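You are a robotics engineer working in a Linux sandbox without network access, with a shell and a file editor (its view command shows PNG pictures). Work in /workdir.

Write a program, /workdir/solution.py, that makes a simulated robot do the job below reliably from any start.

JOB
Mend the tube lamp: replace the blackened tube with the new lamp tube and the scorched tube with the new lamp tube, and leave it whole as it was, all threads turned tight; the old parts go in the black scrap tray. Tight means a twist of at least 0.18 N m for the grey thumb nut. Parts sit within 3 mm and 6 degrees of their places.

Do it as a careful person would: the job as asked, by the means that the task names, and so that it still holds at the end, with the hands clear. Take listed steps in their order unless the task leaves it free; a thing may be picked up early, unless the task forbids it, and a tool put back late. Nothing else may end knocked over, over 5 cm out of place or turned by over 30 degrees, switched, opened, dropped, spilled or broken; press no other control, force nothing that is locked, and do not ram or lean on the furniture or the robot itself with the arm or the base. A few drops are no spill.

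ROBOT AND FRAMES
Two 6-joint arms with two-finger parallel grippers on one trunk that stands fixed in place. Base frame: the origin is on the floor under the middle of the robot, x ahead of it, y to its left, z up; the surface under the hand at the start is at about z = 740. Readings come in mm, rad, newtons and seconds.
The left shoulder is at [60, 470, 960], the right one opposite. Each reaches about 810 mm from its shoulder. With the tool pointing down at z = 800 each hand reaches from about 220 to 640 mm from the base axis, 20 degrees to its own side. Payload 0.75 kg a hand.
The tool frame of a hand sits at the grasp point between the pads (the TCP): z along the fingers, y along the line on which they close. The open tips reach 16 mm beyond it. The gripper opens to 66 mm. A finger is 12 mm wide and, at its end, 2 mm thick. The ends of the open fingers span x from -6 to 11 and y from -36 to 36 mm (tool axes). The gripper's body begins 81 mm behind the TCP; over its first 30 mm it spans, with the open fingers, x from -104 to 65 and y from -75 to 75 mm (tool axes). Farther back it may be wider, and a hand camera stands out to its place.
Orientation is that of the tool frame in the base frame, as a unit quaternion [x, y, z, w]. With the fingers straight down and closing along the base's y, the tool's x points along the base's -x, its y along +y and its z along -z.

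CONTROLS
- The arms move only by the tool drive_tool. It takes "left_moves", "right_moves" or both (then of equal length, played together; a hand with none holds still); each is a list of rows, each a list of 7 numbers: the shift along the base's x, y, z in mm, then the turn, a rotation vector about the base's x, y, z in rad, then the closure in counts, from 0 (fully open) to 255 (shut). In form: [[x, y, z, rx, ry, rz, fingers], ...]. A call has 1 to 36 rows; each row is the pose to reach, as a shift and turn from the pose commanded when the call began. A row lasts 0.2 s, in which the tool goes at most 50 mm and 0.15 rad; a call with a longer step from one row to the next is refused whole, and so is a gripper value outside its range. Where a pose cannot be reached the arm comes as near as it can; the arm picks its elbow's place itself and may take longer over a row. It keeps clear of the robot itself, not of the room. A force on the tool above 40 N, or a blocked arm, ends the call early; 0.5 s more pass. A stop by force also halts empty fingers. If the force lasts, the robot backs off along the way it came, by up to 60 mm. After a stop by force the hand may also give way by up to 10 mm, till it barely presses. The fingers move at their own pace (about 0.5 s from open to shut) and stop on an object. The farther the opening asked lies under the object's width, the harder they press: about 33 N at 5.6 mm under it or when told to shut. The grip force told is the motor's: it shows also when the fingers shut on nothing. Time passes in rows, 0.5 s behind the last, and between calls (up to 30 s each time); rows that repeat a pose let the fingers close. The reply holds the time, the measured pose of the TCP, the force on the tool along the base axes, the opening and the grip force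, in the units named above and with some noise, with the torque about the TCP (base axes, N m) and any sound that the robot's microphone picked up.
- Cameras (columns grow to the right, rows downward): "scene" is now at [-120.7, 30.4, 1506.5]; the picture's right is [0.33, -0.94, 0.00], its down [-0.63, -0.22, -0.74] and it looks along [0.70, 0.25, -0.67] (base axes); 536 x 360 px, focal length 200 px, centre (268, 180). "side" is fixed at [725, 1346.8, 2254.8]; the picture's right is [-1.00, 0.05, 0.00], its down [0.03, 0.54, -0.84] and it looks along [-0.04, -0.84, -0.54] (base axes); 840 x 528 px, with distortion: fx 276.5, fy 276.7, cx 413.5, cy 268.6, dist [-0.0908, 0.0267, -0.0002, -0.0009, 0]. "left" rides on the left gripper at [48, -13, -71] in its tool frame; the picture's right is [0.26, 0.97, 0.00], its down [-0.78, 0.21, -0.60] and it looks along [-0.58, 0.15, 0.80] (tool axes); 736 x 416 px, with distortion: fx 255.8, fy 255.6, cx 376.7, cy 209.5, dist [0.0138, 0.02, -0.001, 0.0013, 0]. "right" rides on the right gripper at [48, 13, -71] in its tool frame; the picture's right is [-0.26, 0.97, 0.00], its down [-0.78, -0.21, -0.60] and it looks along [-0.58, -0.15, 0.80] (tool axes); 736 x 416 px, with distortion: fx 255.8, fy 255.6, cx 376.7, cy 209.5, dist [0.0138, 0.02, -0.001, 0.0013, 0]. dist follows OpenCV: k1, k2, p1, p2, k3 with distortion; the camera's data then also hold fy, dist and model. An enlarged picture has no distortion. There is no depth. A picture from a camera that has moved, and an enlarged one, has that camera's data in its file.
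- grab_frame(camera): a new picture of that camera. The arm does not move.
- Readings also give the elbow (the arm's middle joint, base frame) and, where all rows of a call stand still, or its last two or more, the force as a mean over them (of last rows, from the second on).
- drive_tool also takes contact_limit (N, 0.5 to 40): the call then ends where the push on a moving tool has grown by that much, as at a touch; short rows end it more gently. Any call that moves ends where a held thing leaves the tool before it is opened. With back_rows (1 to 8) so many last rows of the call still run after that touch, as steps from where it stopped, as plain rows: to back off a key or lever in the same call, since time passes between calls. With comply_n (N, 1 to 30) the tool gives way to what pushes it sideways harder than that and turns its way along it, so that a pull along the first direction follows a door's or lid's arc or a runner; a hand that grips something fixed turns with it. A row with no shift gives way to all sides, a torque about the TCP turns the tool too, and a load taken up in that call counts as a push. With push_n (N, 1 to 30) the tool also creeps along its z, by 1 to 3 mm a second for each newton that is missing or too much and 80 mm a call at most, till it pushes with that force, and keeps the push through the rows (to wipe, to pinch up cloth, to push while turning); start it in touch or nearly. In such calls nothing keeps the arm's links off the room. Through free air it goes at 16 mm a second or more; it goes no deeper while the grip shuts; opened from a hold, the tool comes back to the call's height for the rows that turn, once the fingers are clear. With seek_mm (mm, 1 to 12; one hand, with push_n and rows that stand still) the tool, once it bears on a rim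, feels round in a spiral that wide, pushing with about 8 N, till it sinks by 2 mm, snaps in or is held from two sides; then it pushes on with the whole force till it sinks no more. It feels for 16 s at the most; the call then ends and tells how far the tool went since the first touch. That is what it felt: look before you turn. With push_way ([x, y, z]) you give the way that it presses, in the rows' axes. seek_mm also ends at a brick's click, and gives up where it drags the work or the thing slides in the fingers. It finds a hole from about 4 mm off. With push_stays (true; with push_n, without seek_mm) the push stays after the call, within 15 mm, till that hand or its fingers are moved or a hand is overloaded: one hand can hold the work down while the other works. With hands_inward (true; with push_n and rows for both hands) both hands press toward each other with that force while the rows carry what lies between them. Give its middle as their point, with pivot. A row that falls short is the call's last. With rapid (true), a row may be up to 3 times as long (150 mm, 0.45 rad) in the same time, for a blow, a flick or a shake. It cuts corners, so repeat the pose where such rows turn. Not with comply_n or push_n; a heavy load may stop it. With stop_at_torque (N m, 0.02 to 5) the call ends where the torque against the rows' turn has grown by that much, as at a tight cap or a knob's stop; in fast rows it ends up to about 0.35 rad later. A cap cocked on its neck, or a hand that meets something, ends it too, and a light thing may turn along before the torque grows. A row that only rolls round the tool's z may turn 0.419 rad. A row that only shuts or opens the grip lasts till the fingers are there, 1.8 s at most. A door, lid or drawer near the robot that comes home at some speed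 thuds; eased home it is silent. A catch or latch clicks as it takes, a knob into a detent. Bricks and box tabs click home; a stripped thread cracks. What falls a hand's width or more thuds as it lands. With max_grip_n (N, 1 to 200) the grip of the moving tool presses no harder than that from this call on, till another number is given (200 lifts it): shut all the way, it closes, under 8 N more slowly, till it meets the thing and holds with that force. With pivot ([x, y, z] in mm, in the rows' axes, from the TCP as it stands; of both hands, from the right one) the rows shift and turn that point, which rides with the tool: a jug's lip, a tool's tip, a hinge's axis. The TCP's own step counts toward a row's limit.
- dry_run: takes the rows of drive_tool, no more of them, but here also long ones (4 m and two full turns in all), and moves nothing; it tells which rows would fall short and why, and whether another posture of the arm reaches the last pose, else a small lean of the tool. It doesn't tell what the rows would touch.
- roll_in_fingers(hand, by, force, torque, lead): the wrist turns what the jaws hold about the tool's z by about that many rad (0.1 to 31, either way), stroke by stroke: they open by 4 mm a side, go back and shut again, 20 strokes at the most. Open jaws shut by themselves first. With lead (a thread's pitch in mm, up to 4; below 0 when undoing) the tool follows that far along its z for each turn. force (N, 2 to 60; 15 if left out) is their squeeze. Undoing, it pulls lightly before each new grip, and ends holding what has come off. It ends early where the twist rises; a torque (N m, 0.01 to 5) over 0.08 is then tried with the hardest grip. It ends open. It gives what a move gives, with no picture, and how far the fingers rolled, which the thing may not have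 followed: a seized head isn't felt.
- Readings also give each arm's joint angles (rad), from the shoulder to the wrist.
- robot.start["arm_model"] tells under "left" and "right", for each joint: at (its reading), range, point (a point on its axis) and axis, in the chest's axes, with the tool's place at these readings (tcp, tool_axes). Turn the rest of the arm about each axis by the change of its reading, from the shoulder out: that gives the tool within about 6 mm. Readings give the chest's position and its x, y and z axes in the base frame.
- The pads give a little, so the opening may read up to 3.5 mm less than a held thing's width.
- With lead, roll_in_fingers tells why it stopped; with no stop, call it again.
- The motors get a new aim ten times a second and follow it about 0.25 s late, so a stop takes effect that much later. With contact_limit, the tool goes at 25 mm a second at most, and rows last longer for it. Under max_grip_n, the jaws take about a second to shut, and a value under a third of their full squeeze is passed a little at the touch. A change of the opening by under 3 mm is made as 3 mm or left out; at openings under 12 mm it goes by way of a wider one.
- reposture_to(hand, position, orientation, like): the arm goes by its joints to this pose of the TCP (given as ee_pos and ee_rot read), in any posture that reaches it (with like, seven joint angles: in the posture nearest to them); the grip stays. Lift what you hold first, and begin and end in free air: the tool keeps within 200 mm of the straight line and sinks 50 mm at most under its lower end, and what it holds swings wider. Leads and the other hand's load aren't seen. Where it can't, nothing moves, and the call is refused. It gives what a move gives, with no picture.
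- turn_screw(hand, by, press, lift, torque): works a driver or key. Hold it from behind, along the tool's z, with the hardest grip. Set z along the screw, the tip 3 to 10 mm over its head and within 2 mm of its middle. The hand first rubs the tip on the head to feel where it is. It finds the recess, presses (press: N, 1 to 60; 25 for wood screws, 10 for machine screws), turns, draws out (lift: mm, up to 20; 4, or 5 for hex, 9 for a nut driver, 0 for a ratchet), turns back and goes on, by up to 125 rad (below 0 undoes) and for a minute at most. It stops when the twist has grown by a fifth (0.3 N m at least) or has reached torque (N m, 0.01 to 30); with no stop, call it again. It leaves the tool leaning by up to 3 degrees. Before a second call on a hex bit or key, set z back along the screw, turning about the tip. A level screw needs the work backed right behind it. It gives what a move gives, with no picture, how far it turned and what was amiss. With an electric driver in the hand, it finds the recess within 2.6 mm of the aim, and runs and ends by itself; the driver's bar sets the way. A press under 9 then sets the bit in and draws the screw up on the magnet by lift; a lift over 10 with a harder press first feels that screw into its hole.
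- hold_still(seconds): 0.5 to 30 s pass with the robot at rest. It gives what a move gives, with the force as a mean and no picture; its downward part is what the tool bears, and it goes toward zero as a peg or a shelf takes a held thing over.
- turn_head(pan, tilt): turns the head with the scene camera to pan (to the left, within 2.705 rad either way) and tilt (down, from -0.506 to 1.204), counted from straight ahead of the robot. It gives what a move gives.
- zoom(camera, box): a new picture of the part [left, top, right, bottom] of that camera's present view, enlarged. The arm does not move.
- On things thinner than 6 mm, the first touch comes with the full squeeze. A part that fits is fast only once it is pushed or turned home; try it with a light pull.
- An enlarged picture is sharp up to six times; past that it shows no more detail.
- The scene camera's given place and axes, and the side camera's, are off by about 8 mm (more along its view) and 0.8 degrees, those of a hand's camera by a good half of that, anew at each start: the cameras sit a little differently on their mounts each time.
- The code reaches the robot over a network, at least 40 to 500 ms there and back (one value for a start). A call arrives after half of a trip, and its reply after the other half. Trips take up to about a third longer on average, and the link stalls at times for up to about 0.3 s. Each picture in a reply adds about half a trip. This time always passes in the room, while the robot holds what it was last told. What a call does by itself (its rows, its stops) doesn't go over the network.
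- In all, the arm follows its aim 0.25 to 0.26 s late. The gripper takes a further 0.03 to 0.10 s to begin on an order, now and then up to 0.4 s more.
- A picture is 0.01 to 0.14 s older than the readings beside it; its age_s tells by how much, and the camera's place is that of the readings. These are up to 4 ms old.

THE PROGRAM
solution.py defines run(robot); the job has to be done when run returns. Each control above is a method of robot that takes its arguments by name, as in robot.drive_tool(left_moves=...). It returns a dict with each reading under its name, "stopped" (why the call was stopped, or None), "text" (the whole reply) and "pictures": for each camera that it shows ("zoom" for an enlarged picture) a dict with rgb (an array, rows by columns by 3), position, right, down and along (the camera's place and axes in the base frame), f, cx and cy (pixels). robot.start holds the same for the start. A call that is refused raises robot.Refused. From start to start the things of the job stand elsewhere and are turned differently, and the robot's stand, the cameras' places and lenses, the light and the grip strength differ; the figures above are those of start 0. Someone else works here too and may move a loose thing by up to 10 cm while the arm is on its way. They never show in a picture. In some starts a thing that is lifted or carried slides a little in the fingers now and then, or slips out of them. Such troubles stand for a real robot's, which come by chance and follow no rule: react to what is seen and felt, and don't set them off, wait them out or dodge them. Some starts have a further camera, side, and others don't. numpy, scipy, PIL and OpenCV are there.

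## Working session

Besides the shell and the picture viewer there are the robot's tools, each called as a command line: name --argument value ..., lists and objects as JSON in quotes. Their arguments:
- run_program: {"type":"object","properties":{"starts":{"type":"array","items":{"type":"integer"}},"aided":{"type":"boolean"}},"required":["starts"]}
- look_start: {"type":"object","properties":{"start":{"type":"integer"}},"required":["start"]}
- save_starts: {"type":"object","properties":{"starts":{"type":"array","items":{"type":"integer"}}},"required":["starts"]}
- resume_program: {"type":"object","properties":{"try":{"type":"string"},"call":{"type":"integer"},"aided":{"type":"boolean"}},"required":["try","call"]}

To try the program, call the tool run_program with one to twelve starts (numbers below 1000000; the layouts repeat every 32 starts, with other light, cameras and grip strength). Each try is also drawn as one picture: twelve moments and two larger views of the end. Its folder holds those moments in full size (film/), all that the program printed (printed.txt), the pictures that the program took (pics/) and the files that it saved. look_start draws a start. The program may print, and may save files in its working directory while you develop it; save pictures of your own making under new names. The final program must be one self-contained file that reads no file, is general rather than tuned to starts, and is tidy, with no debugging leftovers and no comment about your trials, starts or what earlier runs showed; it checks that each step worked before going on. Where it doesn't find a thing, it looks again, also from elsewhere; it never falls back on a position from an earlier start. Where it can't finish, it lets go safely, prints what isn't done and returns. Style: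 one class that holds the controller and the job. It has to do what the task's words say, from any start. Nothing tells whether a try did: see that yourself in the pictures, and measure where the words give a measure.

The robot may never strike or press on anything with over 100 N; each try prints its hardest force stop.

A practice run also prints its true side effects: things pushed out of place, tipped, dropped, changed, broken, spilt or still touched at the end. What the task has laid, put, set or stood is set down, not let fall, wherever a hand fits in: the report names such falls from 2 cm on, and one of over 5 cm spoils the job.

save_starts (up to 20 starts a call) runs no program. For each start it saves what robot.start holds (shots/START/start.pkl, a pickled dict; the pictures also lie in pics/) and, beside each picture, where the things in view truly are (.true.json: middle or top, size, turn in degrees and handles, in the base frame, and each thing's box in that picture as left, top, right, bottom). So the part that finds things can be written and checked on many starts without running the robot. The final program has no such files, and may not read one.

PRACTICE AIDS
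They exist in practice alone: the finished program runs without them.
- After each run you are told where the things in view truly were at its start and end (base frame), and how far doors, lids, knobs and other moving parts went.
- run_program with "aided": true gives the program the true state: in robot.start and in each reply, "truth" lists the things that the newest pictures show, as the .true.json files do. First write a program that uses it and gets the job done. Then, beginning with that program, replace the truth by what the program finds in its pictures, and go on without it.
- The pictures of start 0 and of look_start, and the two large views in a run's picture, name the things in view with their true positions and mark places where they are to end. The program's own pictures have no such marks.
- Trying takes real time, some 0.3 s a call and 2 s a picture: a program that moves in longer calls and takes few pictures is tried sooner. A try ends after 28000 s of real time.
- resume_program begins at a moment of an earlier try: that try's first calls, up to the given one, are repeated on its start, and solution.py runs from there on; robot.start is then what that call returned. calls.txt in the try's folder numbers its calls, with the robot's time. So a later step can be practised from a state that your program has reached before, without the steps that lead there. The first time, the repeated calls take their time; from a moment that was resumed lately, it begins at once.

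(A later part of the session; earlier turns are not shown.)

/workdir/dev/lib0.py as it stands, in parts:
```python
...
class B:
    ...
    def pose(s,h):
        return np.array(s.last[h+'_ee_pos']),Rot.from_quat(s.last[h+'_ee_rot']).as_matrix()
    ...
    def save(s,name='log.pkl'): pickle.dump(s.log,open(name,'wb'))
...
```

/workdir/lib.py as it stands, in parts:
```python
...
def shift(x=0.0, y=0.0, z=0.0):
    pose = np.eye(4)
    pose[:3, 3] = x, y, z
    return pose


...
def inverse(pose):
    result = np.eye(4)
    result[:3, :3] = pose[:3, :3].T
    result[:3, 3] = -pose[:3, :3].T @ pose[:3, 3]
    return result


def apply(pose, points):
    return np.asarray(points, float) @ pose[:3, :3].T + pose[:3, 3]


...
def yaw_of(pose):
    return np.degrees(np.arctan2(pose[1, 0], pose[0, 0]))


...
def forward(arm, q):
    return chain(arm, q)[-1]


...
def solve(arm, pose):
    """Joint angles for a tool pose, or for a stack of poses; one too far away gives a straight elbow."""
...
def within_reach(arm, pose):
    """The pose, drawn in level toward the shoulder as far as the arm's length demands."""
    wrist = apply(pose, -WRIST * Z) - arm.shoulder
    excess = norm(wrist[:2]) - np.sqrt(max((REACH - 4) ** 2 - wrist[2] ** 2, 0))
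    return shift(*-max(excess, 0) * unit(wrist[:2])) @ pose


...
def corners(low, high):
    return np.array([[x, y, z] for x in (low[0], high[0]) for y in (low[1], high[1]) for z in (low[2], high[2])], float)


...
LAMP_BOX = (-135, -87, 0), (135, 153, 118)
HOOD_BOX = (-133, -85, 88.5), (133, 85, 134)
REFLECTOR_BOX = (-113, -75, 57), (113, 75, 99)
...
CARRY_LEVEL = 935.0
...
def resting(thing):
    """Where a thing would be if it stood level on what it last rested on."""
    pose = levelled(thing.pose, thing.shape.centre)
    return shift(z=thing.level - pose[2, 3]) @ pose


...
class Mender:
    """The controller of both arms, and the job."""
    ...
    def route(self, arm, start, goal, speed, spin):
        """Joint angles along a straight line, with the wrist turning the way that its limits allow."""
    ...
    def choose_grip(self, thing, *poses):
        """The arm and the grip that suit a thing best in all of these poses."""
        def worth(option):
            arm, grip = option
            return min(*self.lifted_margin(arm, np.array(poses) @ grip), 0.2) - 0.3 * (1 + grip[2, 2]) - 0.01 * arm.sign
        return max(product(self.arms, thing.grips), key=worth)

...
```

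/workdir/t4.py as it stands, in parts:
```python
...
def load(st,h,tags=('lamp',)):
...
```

View /workdir/v/a.png

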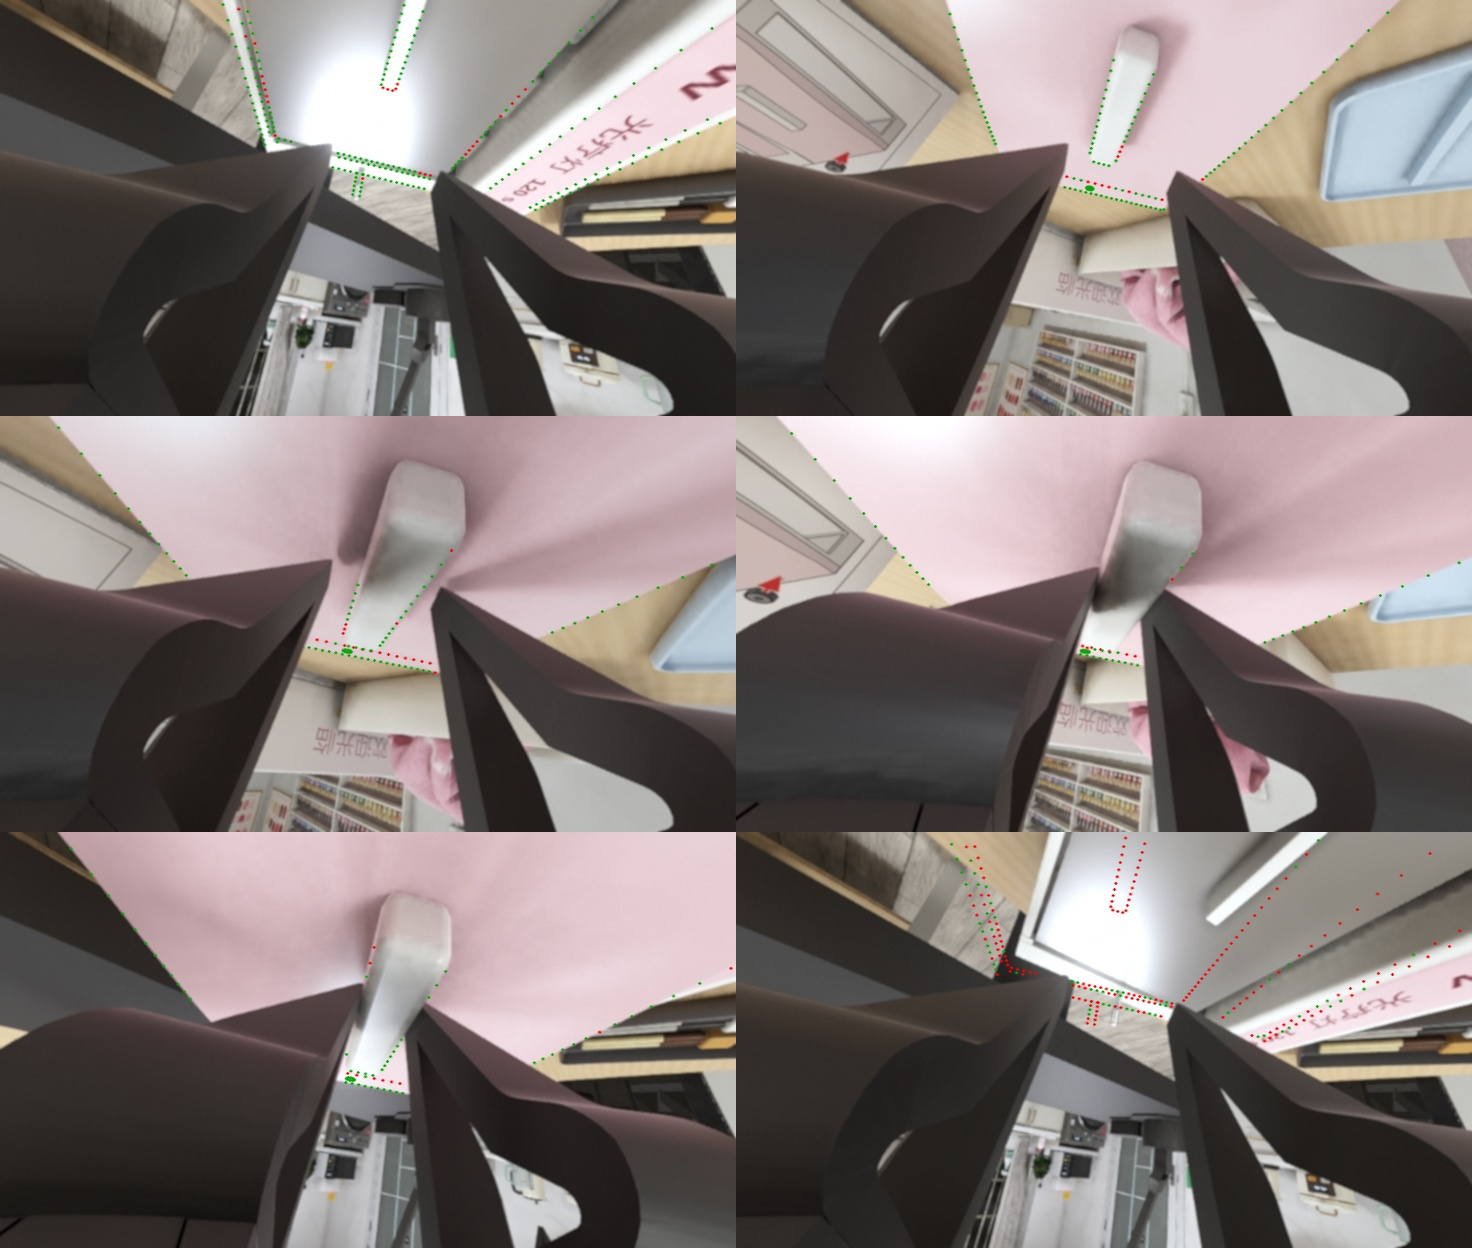

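```bash
cd /workdir && ls runs/065_start395/film | head -20; ls runs/065_start395 | grep -E 'd02[1-4]'; cat dev/devlib.py | head -80; cat off2.py; cat py
```

```text
00_0s.png
01_53s.png
02_158s.png
03_252s.png
04_395s.png
05_612s.png
06_950s.png
07_1171s.png
08_1461s.png
09_1812s.png
10_2479s.png
11_2751s.png
d0211_fix_lamp.jpg
d0214_held_hood.jpg
d0217_held_hood.jpg
d0228_held_hood.jpg
d0239_held_hood.jpg
d0248_fix_lamp.jpg

# ---- dev only
import pickle, time, sys, contextlib, traceback, base64, zlib
np.set_printoptions(precision=1, suppress=True, linewidth=190)
def draw(view, items, sc=1):
    im = cv2.resize(cv2.cvtColor(view.picture['rgb'], cv2.COLOR_RGB2BGR), None, fx=sc, fy=sc, interpolation=cv2.INTER_CUBIC)
    for shape, pose in items:
        s = project(view, shape, pose)
        if not len(s.spots): continue
        find_edges(view, s, 3); miss = abs(s.found - (s.spots * s.normal).sum(1)[:, None]); good = ((miss < 1.3) & (s.belief > 0)).any(1)
        for p, g, c in zip(s.spots, good, s.clear):
            if c: cv2.circle(im, tuple(np.int32(((p + .5) * sc - .5) * 16)), 13, (0, 170, 0) if g else (0, 0, 255), -1, cv2.LINE_AA, 4)
    return im
class Dev(Mender):
    def __init__(s, robot):
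        s.truth = robot.start.get('truth'); s.ncall = 0; s.log = []; s.moves = []
        class Tap:
            start = robot.start
            Refused = robot.Refused
            def __getattr__(t, name):
                def f(**k):
                    s.ncall += 1
                    r = getattr(robot, name)(**k)
                    if r.get('truth'): s.truth = r['truth']
                    extra = [l for l in r['text'].split('\n') if not l.startswith(('time_s', 'left_', 'right_', 'chest', 'head pan', 'picture', 'stops so far')) and 'joints allow' not in l and l.strip()]
                    if extra and name != 'grab_frame': print(f'    <{s.ncall}>', ' '.join(extra)[:200])
                    return r
                return f
        super().__init__(Tap())
    def look(s, arm, masked=True):
        v = super().look(arm, masked)
        v.n = s.ncall
        p = {k: x for k, x in v.picture.items() if k != 'rgb'}
        s.log.append(dict(n=s.ncall, arm=arm.name, q=v.q, offsets=arm.offsets.copy(), camera=arm.camera.copy(), width=v.width, picture=p, held=arm.held if arm.thing else None, lamp=s.lamp and s.lamp.pose, items=[]))
        return v
    def note(s, arm, goal, free):
        r = s.reading
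        s.moves.append(dict(n=s.ncall, arm=arm.name, q=s.joints(arm), goal=goal, cmd=arm.command.copy(), way=arm.way.copy(), free=free, F=r[arm.name + '_wrist_force'], T=r[arm.name + '_torque']))
    def debug(s, tag, view, shape, fit, before):
        d = inverse(before @ shift(*shape.centre)) @ fit.pose @ shift(*shape.centre)
        print(f'  [{view.n}] {view.arm.name[0]} {tag} share {fit.share:.2f} sup {fit.support:.0f} sc {fit.score:.0f} cov {fit.cover:.2f} sp {max(fit.spread[:2]):.1f} moved', d[:3, 3], np.degrees(rotvec(d)))
        for e in s.log:
            if e['n'] == view.n: e['items'].append((tag, inverse(view.pose) @ fit.pose))
        cv2.imwrite(f'd{view.n:04d}_{tag.replace(" ", "_")}.jpg', draw(view, [(shape, fit.pose)]))
    def show(s, arm, tag='', frame=np.eye(4)):
        r = s.reading; T = inverse(frame) @ s.tool(arm); h = arm.name
        print(f"[{s.ncall}] {h[0]} {tag} t={r['time_s']:.0f} p={T[:3,3]} F={np.array(r[h+'_wrist_force'])} Tz={r[h+'_torque'][2]} w={r[h+'_gripper_width']} f={r[h+'_finger_force']}")
    def tubes(s, tag, name='lamp tube'):
        if s.truth is None: return
        T = s.truth or []
        L = [t for t in T if t['name'] == 'tube lamp']
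        print('   TRUTH', tag, L and (L[0]['centre'], L[0]['yaw']), L and [(apply(inverse(shift(*L[0]['centre']) @ turn(Z, L[0]['yaw'])), t['centre']).round().tolist(), t['yaw'], t['tilt']) for t in T if t['name'] == name])
    def checkpoint(s, name):
        st = {k: v for k, v in s.__dict__.items() if k not in ('robot', 'reading', 'views', 'moves', 'log', 'truth', 'replies')}
        pickle.dump(st, open(f'state_{name}.pkl', 'wb')); print('CHECKPOINT', name, s.ncall, s.reading['time_s'])
    def restore(s):
        n = s.ncall; s.__dict__.update(pickle.loads(zlib.decompress(base64.b64decode(STATE)))); s.ncall += n
        for t in [s.lamp, s.hood, s.reflector, s.stock, s.scrap, *getattr(s, 'nuts', [])]:
            if t: vars(t).update({**vars(make_thing('', 0, 0, t.pose)), **vars(t)})
        for p in (s.hood, s.reflector):
            if p: p.slopes, p.share, p.shape = SLOPES, 0.68, (hood_model if p is s.hood else reflector_model)()
        for t in [s.lamp, s.stock, s.scrap, *s.nuts, *s.loose]:
            if t: vars(t.shape).setdefault('plain', np.zeros((0, 3)))
        for p in (s.hood, s.reflector):
            if p: p.bare.plain = p.covered.plain = np.zeros((0, 3))
        for a in s.arms: a.parked = hand([290, -560 * a.sign, 1060], 0)
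        if s.reflector: s.reflector.way, s.hood.way, s.reflector.capture, s.hood.capture = REFLECTOR_WAY, HOOD_WAY, 1.4, 2.4
    def dump(s):
        pickle.dump(dict(views=s.log, moves=s.moves), open('log.pkl', 'wb'))
def develop(robot, *steps):
    with open('out.txt', 'w', buffering=1) as out, contextlib.redirect_stdout(out):
        m = Dev(robot)
        try:
            if 'STATE' in globals(): m.restore()
            for step in steps:
                step(m) if callable(step) else (getattr(m, step)(), m.checkpoint(step))
            print('ALL DONE')
        except Exception: traceback.print_exc(file=out)
        finally: m.dump()
from lib import *
import pickle, glob, os, time
ARMS={n:Record(name=n,sign=g,shoulder=np.array([60.,-470*g,960])) for n,g in (('left',-1),('right',1))}
def views(run):
    """n -> view (with .entry)"""
    L=pickle.load(open(f'runs/{run}/log.pkl','rb'))['views']; fs=sorted(glob.glob(f'runs/{run}/pics/*.png')+glob.glob(f'runs/{run}/pics/*.jpg'))
    import json
    pos={}
    for f in fs:
        j=os.path.splitext(f)[0]+'.json'
        if os.path.exists(j): pos.setdefault(tuple(np.round(json.load(open(j))['position'],1)),[]).append(f)
    out={}
    for e in L:
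        c=pos.get(tuple(np.round(e['picture']['position'],1)))
        if c: e['file']=c.pop(0) if len(c)>1 else c[0]; out[e['n']]=e
    return out
def view(e,masked=True):
    p=dict(e['picture'],rgb=cv2.imread(e['file'])[...,::-1].copy()); arm=ARMS[e['arm']]
    tool=forward(arm,e['q']+e['offsets']); v=make_view(p,tool@e['camera']); v.tool,v.width,v.picture,v.arm,v.n=tool,e['width'],p,arm,e['n']
    if masked: Mender.mask_fingers(None,v)
    return v
def sheet(ims,cols=2,name='v/a.png'):
    ims=list(ims)+[0*ims[0]]*(-len(ims)%cols); cv2.imwrite(name,np.vstack([np.hstack(ims[i:i+cols]) for i in range(0,len(ims),cols)]))
#!/bin/bash
PYTHONPATH=/workdir:$PYTHONPATH exec python3 "$@"
```

```bash
cd /workdir && cat src/a_geo.py
```

```text
"""Mend the tube lamp: open it, change its two spent tubes, close it and turn its nuts tight.

Things are found by fitting edge models to the hand cameras' pictures, which also calibrate the arms.
The left hand serves the sockets; the right one holds the lamp down and takes the old tubes to the scrap tray.

Poses are 4 x 4 matrices and lengths are in mm. Joint angles and rotation vectors are in rad; yaws, headings,
leans and tilts are in degrees.
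"""
from functools import partial
from itertools import product
from types import SimpleNamespace as Record

import cv2
import numpy as np
from scipy.optimize import least_squares
from scipy.spatial import KDTree
from scipy.spatial.transform import Rotation

X, Y, Z = np.eye(3)
ZERO = np.zeros(3)
TABLE = 740.0
PAD, TIPS = np.array([1.7, 0, 9]), np.array([[-1.3, 0, 16], [8.3, 0, 16]])


# ---------------------------------------------------------------- geometry

def shift(x=0.0, y=0.0, z=0.0):
    pose = np.eye(4)
    pose[:3, 3] = x, y, z
    return pose


def rotation(vector):
    pose = np.eye(4)
    pose[:3, :3] = cv2.Rodrigues(np.array(vector, float))[0]
    return pose


def turn(axis, degrees):
    return rotation(axis * np.radians(degrees))


def about(point, pose):
    """The motion `pose`, made about a point."""
    return shift(*point) @ pose @ shift(*-np.asarray(point, float))


def inverse(pose):
    result = np.eye(4)
    result[:3, :3] = pose[:3, :3].T
    result[:3, 3] = -pose[:3, :3].T @ pose[:3, 3]
    return result


def apply(pose, points):
    return np.asarray(points, float) @ pose[:3, :3].T + pose[:3, 3]


def rotvec(pose):
    return Rotation.from_matrix(pose[:3, :3]).as_rotvec()


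def difference(goal, pose):
    """Shift and turn, in the common frame, that lead from pose to goal."""
    return np.r_[goal[:3, 3] - pose[:3, 3], rotvec(goal @ inverse(pose))]


def norm(vector):
    return float(np.linalg.norm(vector))


def unit(vectors):
    return vectors / (np.linalg.norm(vectors, axis=-1, keepdims=True) + 1e-12)


def yaw_of(pose):
    return np.degrees(np.arctan2(pose[1, 0], pose[0, 0]))


def tipped(x, y, z, front=0.0, left=0.0):
    """A plate's pose from its seat, with its front and its left side lowered by so many degrees."""
    return shift(x, y, z) @ about(84 * Z, turn(X, front) @ turn(Y, -left))


def on_table(x, y, yaw):
    return shift(x, y, TABLE) @ turn(Z, yaw)


def levelled(pose, point):
    """The pose, turned level about a point of its own frame."""
    return shift(*apply(pose, point)) @ turn(Z, yaw_of(pose)) @ shift(*-point)


def hand(point, heading, lean=0.0):
    """Tool pose, fingers down; the camera looks, and the fingers lean, toward the heading."""
    return shift(*point) @ turn(Z, heading) @ turn(Y, 180 - lean)


def pinch(point, heading, lean=0.0):
    """Tool pose with the pads' middle over a point and the lowest fingertip at its height."""
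    pose = hand([0, 0, 0], heading, lean)
    pad, low = apply(pose, PAD), apply(pose, TIPS)[:, 2].min()
    return shift(*(np.asarray(point) - [pad[0], pad[1], low])) @ pose


def between_pads(held):
    """A thing's pose in the tool frame once the fingers have centred and squared it."""
    k = abs(held[1, :3]).argmax()
    held = about(PAD, rotation(np.cross(held[:3, k], Y * np.sign(held[1, k])))) @ held
    return shift(y=-held[1, 3]) @ held


def lattice(low, high, pitch):
    """Points that fill a box."""
    ticks = (np.linspace(a, b, int((b - a) / pitch) + 2) for a, b in zip(low, high))
    return np.stack(np.meshgrid(*ticks), -1).reshape(-1, len(low))


def shortlist(costs):
    """Some indices by rising cost, close together among the cheapest and ever farther apart."""
    return np.argsort(costs)[np.unique(np.geomspace(1, len(costs), 30).astype(int)) - 1] if len(costs) else []


def bell(offsets, width):
    return np.exp(-0.5 * (offsets ** 2).sum(-1) / width ** 2)


def ease(count):
    return (1 - np.cos(np.pi * np.arange(1, count + 1) / count)) / 2


# ---------------------------------------------------------------- the arms

UPPER, OFFSET, FOREARM, WRIST, REACH = 300.0, 59.7, 300.0, 199.7, 603.0
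JOINTS = [0, 1, 3, 4, 5, 6]
STIFFNESS = np.array([62.0, 300, 300, 60, 160, 9])
JOINT_LOW = np.array([-2.6, -1.4, 0.40, -1.9, 0.25, -2.97])
JOINT_HIGH = np.array([2.6, 1.17, 2.90, 1.9, 2.13, 2.97])
JOINT_END = 3.0
HAND_BOXES = (((-29, -45, -70), (27, 45, -35)), ((-30, -78, -97), (30, 78, -70)), ((30, -36, -100), (65, 36, -62)),
              ((-104, -35, -140), (-30, 35, -85)), ((-36, -42, -240), (36, 42, -97)))
HAND_POINTS = np.concatenate([lattice(*box, 22) for box in HAND_BOXES])


def chain(arm, q):
    """The frames of the six joints and of the tool."""
    frames = [shift(*arm.shoulder) @ rotation(arm.sign * q[0] * Z)]
    for step, axis, angle in ((shift(), Y, q[1]), (shift(OFFSET, 0, UPPER), Y, q[2]),
                              (shift(z=FOREARM), arm.sign * Z, q[3]), (shift(), Y, q[4]),
                              (shift(), arm.sign * Z, q[5]), (shift(z=WRIST), Z, 0.0)):
        frames.append(frames[-1] @ step @ rotation(axis * angle))
    return frames


def forward(arm, q):
    return chain(arm, q)[-1]


def jacobian(arm, q):
    frames = chain(arm, q)
    roll = arm.sign * Z
    axes = [f[:3, :3] @ a for f, a in zip(frames, (roll, Y, Y, roll, Y, roll))]
    return np.array([np.r_[np.cross(a, frames[-1][:3, 3] - f[:3, 3]), a]
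                     for f, a in zip(frames, axes)]).T


def solve(arm, pose):
    """Joint angles for a tool pose, or for a stack of poses; one too far away gives a straight elbow."""
    wrist = pose[..., :3, 3] - WRIST * pose[..., :3, 2] - arm.shoulder
    azimuth = np.arctan2(wrist[..., 1], wrist[..., 0])
    upper, kink = np.hypot(OFFSET, UPPER), np.arctan2(OFFSET, UPPER)
    elbow = np.arccos(np.clip(((wrist ** 2).sum(-1) - upper ** 2 - FOREARM ** 2) / (2 * upper * FOREARM), -1, 1))
    lift = (np.arctan2(np.hypot(wrist[..., 0], wrist[..., 1]), wrist[..., 2])
            - np.arctan2(FOREARM * np.sin(elbow), upper + FOREARM * np.cos(elbow)))
    forearm = Rotation.from_euler("ZY", np.stack([azimuth, lift + elbow], -1)).as_matrix()
    m = np.moveaxis(forearm.swapaxes(-1, -2) @ pose[..., :3, :3], (-2, -1), (0, 1))
    return np.stack([arm.sign * azimuth, lift - kink, elbow + kink, arm.sign * np.arctan2(m[1, 2], m[0, 2]),
                     np.arccos(np.clip(m[2, 2], -1, 1)), arm.sign * np.arctan2(m[2, 1], -m[2, 0])], -1)


def gravity(q):
    """Levers of the arm's own weight at each joint, in m."""
    fore = np.sin(q[1] + q[2])
    grip = fore * np.cos(q[4]) + np.cos(q[1] + q[2]) * np.sin(q[4]) * np.cos(q[3])
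    elbow = 0.3 * fore + 0.07 * grip
    return np.array([0, 0.3 * np.sin(q[1]) + 0.06 * np.cos(q[1]) + elbow * 0.7, elbow,
                     0.3 * fore * np.sin(q[4]) * np.sin(q[3]), 0.3 * grip, 0])


def hand_points(poses):
    poses = np.array(poses)
    return HAND_POINTS @ poses[:, :3, :3].swapaxes(1, 2) + poses[:, None, :3, 3]


def hand_gaps(poses, others):
    """How far a hand at each of a stack of poses stays from one at any of the other poses, up to 60 mm."""
    distances, _ = KDTree(hand_points(others).reshape(-1, 3)).query(hand_points(poses), distance_upper_bound=60)
    return np.minimum(distances.min(1), 60)


def facing(arm, poses):
    """The poses' places, turned about the vertical so that their x points away from the arm's shoulder."""
    outward = unit((poses[..., :3, 3] - arm.shoulder) * [1, 1, 0])
    result = poses.copy()
    result[..., :3, :3] = np.stack([outward, np.cross(Z, outward), 0 * outward + Z], -1)
    return result


def waist_lever(arm, poses, ways):
    """The lever that a push at a pose has about the arm's first joint, which is the softest."""
    return abs(np.cross(poses[..., :3, 3] - arm.shoulder, ways)[..., 2])


def stretch(arm, poses):
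    """The wrist's distance from the shoulder."""
    return np.linalg.norm(poses[..., :3, 3] - WRIST * poses[..., :3, 2] - arm.shoulder, axis=-1)


def within_reach(arm, pose):
    """The pose, drawn in level toward the shoulder as far as the arm's length demands."""
    wrist = apply(pose, -WRIST * Z) - arm.shoulder
    excess = norm(wrist[:2]) - np.sqrt(max((REACH - 4) ** 2 - wrist[2] ** 2, 0))
    return shift(*-max(excess, 0) * unit(wrist[:2])) @ pose


# ---------------------------------------------------------------- the map of the table

MAP_LOW, MAP_HIGH, MAP_CELL = np.array([150.0, -750.0]), np.array([900.0, 950.0]), 5.0
MAP_POINTS = np.dstack([*np.meshgrid(*(np.arange(a, b, MAP_CELL) for a, b in zip(MAP_LOW, MAP_HIGH))),
                        np.full(((MAP_HIGH - MAP_LOW) / MAP_CELL).astype(int)[::-1], TABLE)])


def corners(low, high):
    return np.array([[x, y, z] for x in (low[0], high[0]) for y in (low[1], high[1]) for z in (low[2], high[2])], float)


def footprint(pose, box, grow=0.0):
    cells = (apply(pose, corners(*np.array(box) + [[-grow], [grow]]))[:, :2] - MAP_LOW) / MAP_CELL
    covered = np.zeros(MAP_POINTS.shape[:2], np.uint8)
    return cv2.fillConvexPoly(covered, cv2.convexHull(cells.round().astype(np.int32)), 1) > 0


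def depths(region):
    """How far each cell lies inside a region of the map; below zero outside it."""
    inside = np.pad(region, 1).astype(np.uint8)
    distance = cv2.distanceTransform(inside, cv2.DIST_L2, 5) - cv2.distanceTransform(1 - inside, cv2.DIST_L2, 5)
    return distance[1:-1, 1:-1] * MAP_CELL


def map_values(field, points):
    cells = np.clip(((points[..., :2] - MAP_LOW) / MAP_CELL).round().astype(int), 0, np.array(field.shape[::-1]) - 1)
    return field[cells[..., 1], cells[..., 0]]


def least(field, poses, box):
    """The least value of a map under a box, for each of a stack of poses."""
    points = lattice(box[0][:2], box[1][:2], 30) @ poses[:, :2, :2].swapaxes(1, 2) + poses[:, None, :2, 3]
    return map_values(field, points).min(1)


def arrange(points, yaws):
    """A stack of level poses: each of the points with each of the yaws."""
    poses = np.repeat([turn(Z, yaw) for yaw in yaws], len(points), 0)
    poses[:, :3, 3] = np.tile(points, (len(yaws), 1))
    return poses
```

```bash
cd /workdir && python3 -c "
from PIL import Image
fs=['d0214_held_hood.jpg','d0217_held_hood.jpg','d0239_held_hood.jpg','d0732_held_hood.jpg','film/05_612s.png','film/09_1812s.png']
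ims=[Image.open('runs/065_start395/'+f).convert('RGB') for f in fs]
w,h=ims[0].size
print([i.size for i in ims])
S=Image.new('RGB',(2*w,2*h+560))
for i,im in enumerate(ims):
    if i>3: im=im.resize((w,int(im.size[1]*w/im.size[0])))
    S.paste(im,((i%2)*w,(i//2)*h))
S.thumbnail((1600,1600)); S.save('v/a.png')
"
cat > t100.py <<'E'
from lib import *
import pickle
np.set_printoptions(precision=1,suppress=True,linewidth=200)
st=pickle.load(open('runs/065_start395/state_open_up.pkl','rb'))
m=Mender.__new__(Mender); m.__dict__.update(st)
print('lamp',m.lamp.pose[:3,3],yaw_of(m.lamp.pose),'hood place',m.hood.place[:3,3],yaw_of(m.hood.place))
arm,grip=m.choose_grip(m.hood,resting(m.lamp),m.hood.place)
print(arm.name,grip)
a,b=shift(z=60)@resting(m.lamp)@grip, shift(z=35)@m.hood.place@grip
raised=[within_reach(arm, shift(z=max(CARRY_LEVEL - pose[2, 3], 0)) @ pose) for pose in (a,b)]
print([p[:3,3] for p in (a,*raised,b)])
path=m.route(arm,solve(arm,raised[0])-arm.offsets,raised[1],140,.45)
for q in path[::3]:
    P=forward(arm,q+arm.offsets)@inverse(grip)
    c=apply(P,corners(*HOOD_BOX))
    print(np.degrees(q),P[:3,3],'yaw %.0f tilt %.1f low %.0f'%(yaw_of(P),np.degrees(np.arccos(P[2,2])),c[:,2].min()-740))
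print(HOOD_BOX,LAMP_BOX,REFLECTOR_BOX)
E
./py t100.py
```

```text
[(736, 416), (736, 416), (736, 416), (736, 416), (640, 400), (640, 400)]
lamp [432.  148.  741.3] -144.9855414791407 hood place [690.  320.  651.5] 29.999999999999996
left [[ -0.9   0.    0.5  -3. ]
 [  0.    1.    0.    0. ]
 [ -0.5   0.   -0.9 137. ]
 [  0.    0.    0.    1. ]]
[array([434.2, 149.7, 937. ]), array([434.2, 149.7, 937. ]), array([687.4, 318.5, 935. ]), array([687.4, 318.5, 823.5])]
[  31.4   38.4   61.3   23.    93.4 -117.4] [432.2 148.7 800. ] yaw -145 tilt 0.2 low 148
[  31.    38.5   60.6   21.6   93.1 -112.7] [439.5 159.8 800. ] yaw -140 tilt 2.9 low 141
[  30.2   38.7   59.1   18.5   92.4 -102.5] [453.9 182.5 801. ] yaw -131 tilt 8.3 low 126
[ 29.2  39.2  57.   14.   91.3 -87.7] [472.2 212.6 803.8] yaw -117 tilt 15.2 low 108
[ 28.   40.   54.4   8.5  89.5 -69.2] [492.  243.9 808.1] yaw -98 tilt 21.7 low 93
[ 26.8  41.3  51.4   2.2  87.2 -48.3] [512.9 270.4 811.6] yaw -74 tilt 25.9 low 88
[ 25.6  42.9  48.3  -4.3  84.3 -26.3] [537.4 288.5 811.9] yaw -48 tilt 26.4 low 89
[ 24.6  45.1  45.  -10.7  81.4  -4.6] [567.9 299.3 808.6] yaw -24 tilt 23.2 low 90
[ 23.6  47.6  41.4 -16.6  78.7  15.2] [603.4 306.  803.8] yaw -3 tilt 17.2 low 102
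[ 22.8  50.3  37.7 -21.5  76.6  31.7] [639.3 311.4 800. ] yaw 12 tilt 10.3 low 119
[ 22.2  52.8  34.3 -25.1  75.4  43.7] [668.9 316.1 798.3] yaw 23 tilt 4.4 low 135
[ 21.9  54.4  31.9 -27.   74.9  50.3] [686.5 319.3 798. ] yaw 29 tilt 0.7 low 145
((-133, -85, 88.5), (133, 85, 134)) ((-135, -87, 0), (135, 153, 118)) ((-113, -75, 57), (113, 75, 99))
```

View /workdir/v/a.png

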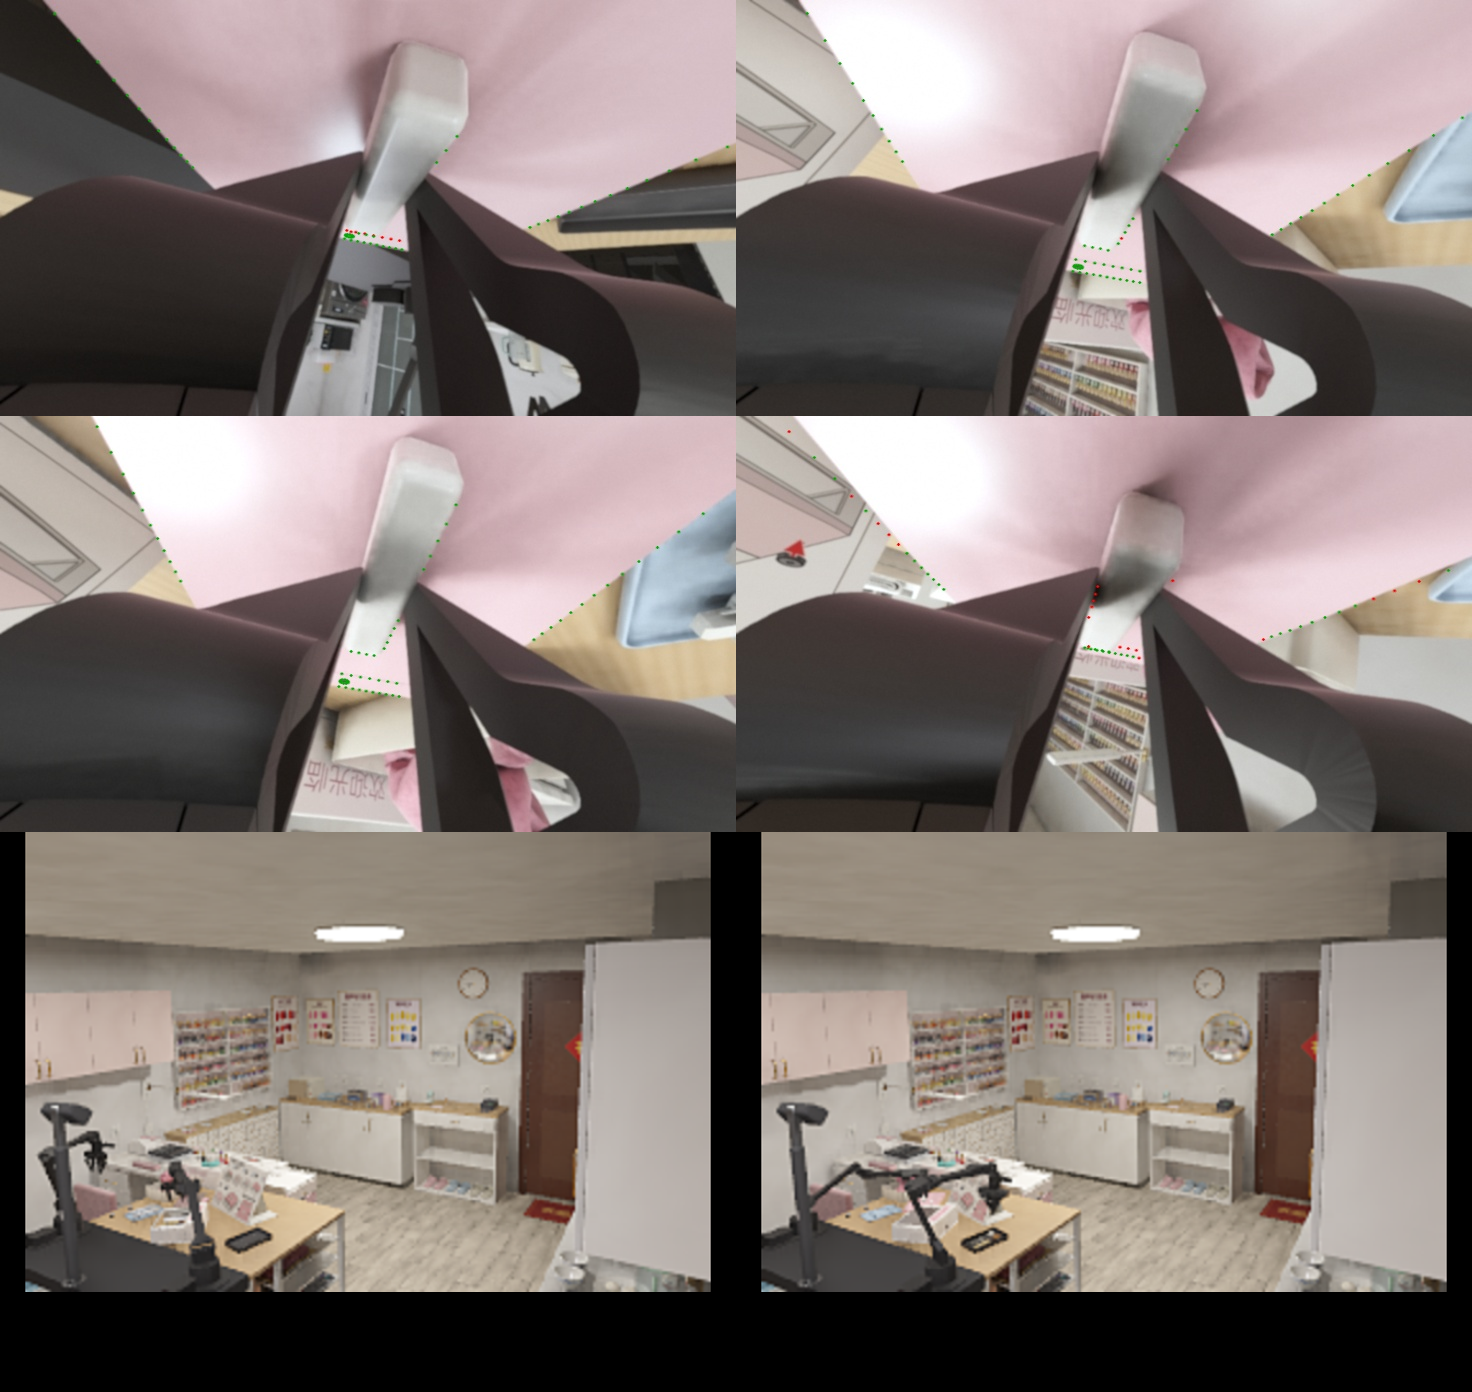

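```bash
cd /workdir
cat t20.py; ls -d runs/0[56]*_start* | wc -l; for d in runs/05[57]_start* runs/06[25]_start*; do [ -f $d/state_arrange_bench.pkl ] && echo -n "${d#runs/} "; done; cat mk.sh final.sh dev/all.py
```

```text
from off import *
import time, io
ims=[]
for s,d in enumerate(pickle.load(open('fakes.pkl','rb'))):
    if len(sys.argv)>1 and str(s) not in sys.argv[1:]: continue
    m=Dev.__new__(Dev); m.__dict__.update(d); m.tries=0; t0=time.time(); start=m.lamp.pose; n=[0]
    def drag(goal): m.lamp.pose=shift(3,-3)@goal@turn(Z,2); n[0]+=1
    m.drag_lamp=drag
    buf=io.StringIO()
    with contextlib.redirect_stdout(buf): m.arrange_bench()
    t1=time.time(); L=buf.getvalue().strip().split('\n'); last=[l for l in L if l.startswith('plan')][-1].split()[-2:]; rp=[l for l in L if l.startswith('refl')]
    m.hood_place=m.hood.pose=m.hood.place; m.loose=[m.hood]; buf=io.StringIO()
    with contextlib.redirect_stdout(buf):
        for k in (0,2): m.holder_grip(k,-4)
    print(s,n[0],'%.0f,%.0f,%.0f'%(*start[:2,3],yaw_of(start)),'> %.0f,%.0f,%.0f'%(*m.lamp.pose[:2,3],yaw_of(m.lamp.pose)),'lev %.0f gap %.0f sp %.0f'%(waist_lever(m.left,m.lamp.pose),*map(float,last)),rp and rp[0].split()[-1],end=' ')
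    im=np.zeros(m.from_edge.shape+(3,),np.uint8); im[m.from_edge>0]=(150,200,220); im[(m.from_clutter<0)|(m.room()<0)]=(0,0,160); im[footprint(start,LAMP_BOX)]=(220,200,255)
    im[footprint(m.lamp.pose,LAMP_BOX)]=(200,100,255); a,g=m.choose_grip(m.hood,m.lamp.pose,m.hood_place); im[footprint(m.hood_place,HOOD_BOX)]=(0,160,0) if a is m.left else (160,0,0)
    if rp: a,g=m.choose_grip(m.reflector,m.lamp.pose,m.reflector.place); im[footprint(m.reflector.place,REFLECTOR_BOX)]=(100,230,100) if a is m.left else (250,120,120)
    for side in SIDES:
        a=m.arms[int((np.minimum(m.nut_margins(m.lamp.pose, side), 0.2) + [0.01, 0]).argmax())]; m.tool=lambda arm:m.stud(arm,side); buf=io.StringIO(); sys.stdout=buf; p=m.nut_place(a); sys.stdout=sys.__stdout__; print(buf.getvalue().split()[-1],end='\n' if side>0 else ' '); m.loose.append(Record(pose=p,box=NUT_BOX)); im[footprint(p,NUT_BOX)]=(0,160,0) if a is m.left else (160,0,0)
    im=upright(im).copy(); cv2.putText(im,str(s),(5,20),0,.6,(255,255,255),2); ims.append(im)
ims+=[0*ims[0]]*(-len(ims)%4); cv2.imwrite('v/a.png',np.vstack([np.hstack(ims[i:i+4]) for i in range(0,len(ims),4)]))
101
055_start202 055_start203 055_start210 055_start213 055_start258 055_start259 055_start262 055_start274 055_start276 055_start279 055_start280 055_start284 057_start203 057_start258 057_start288 057_start289 057_start292 057_start293 057_start295 057_start296 057_start297 057_start300 057_start305 057_start319 062_start322 062_start323 062_start325 062_start326 062_start330 062_start331 062_start337 062_start338 062_start341 062_start343 062_start344 062_start348 065_start388 065_start391 065_start395 065_start397 065_start398 065_start399 065_start400 065_start403 065_start410 065_start411 065_start413 065_start414 #!/bin/bash
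# usage: mk.sh dev/xN.py [state.pkl] -> solution.py with dev tail
cat src/[a-y]_*.py dev/devlib.py > lib.py; cp lib.py solution.py
if [ -n "$2" ]; then python3 -c "
import base64,zlib,sys; print('STATE=%r'%base64.b64encode(zlib.compress(open('$2','rb').read())))" >> solution.py; fi
cat $1 >> solution.py; python3 -m py_compile solution.py
#!/bin/bash
# final build -> $1 (default solution.py)
out=${1:-solution.py}
{ cat src/[a-y]_*.py | grep -v '#D$'; printf '\n\ndef run(robot):\n    Mender(robot).mend()\n'; } > $out
python3 -m py_compile $out && python3 chk.py $out; wc -l $out; awk 'length>120' $out | wc -l
def run(robot):
    develop(robot, lambda m: m.mend())
```

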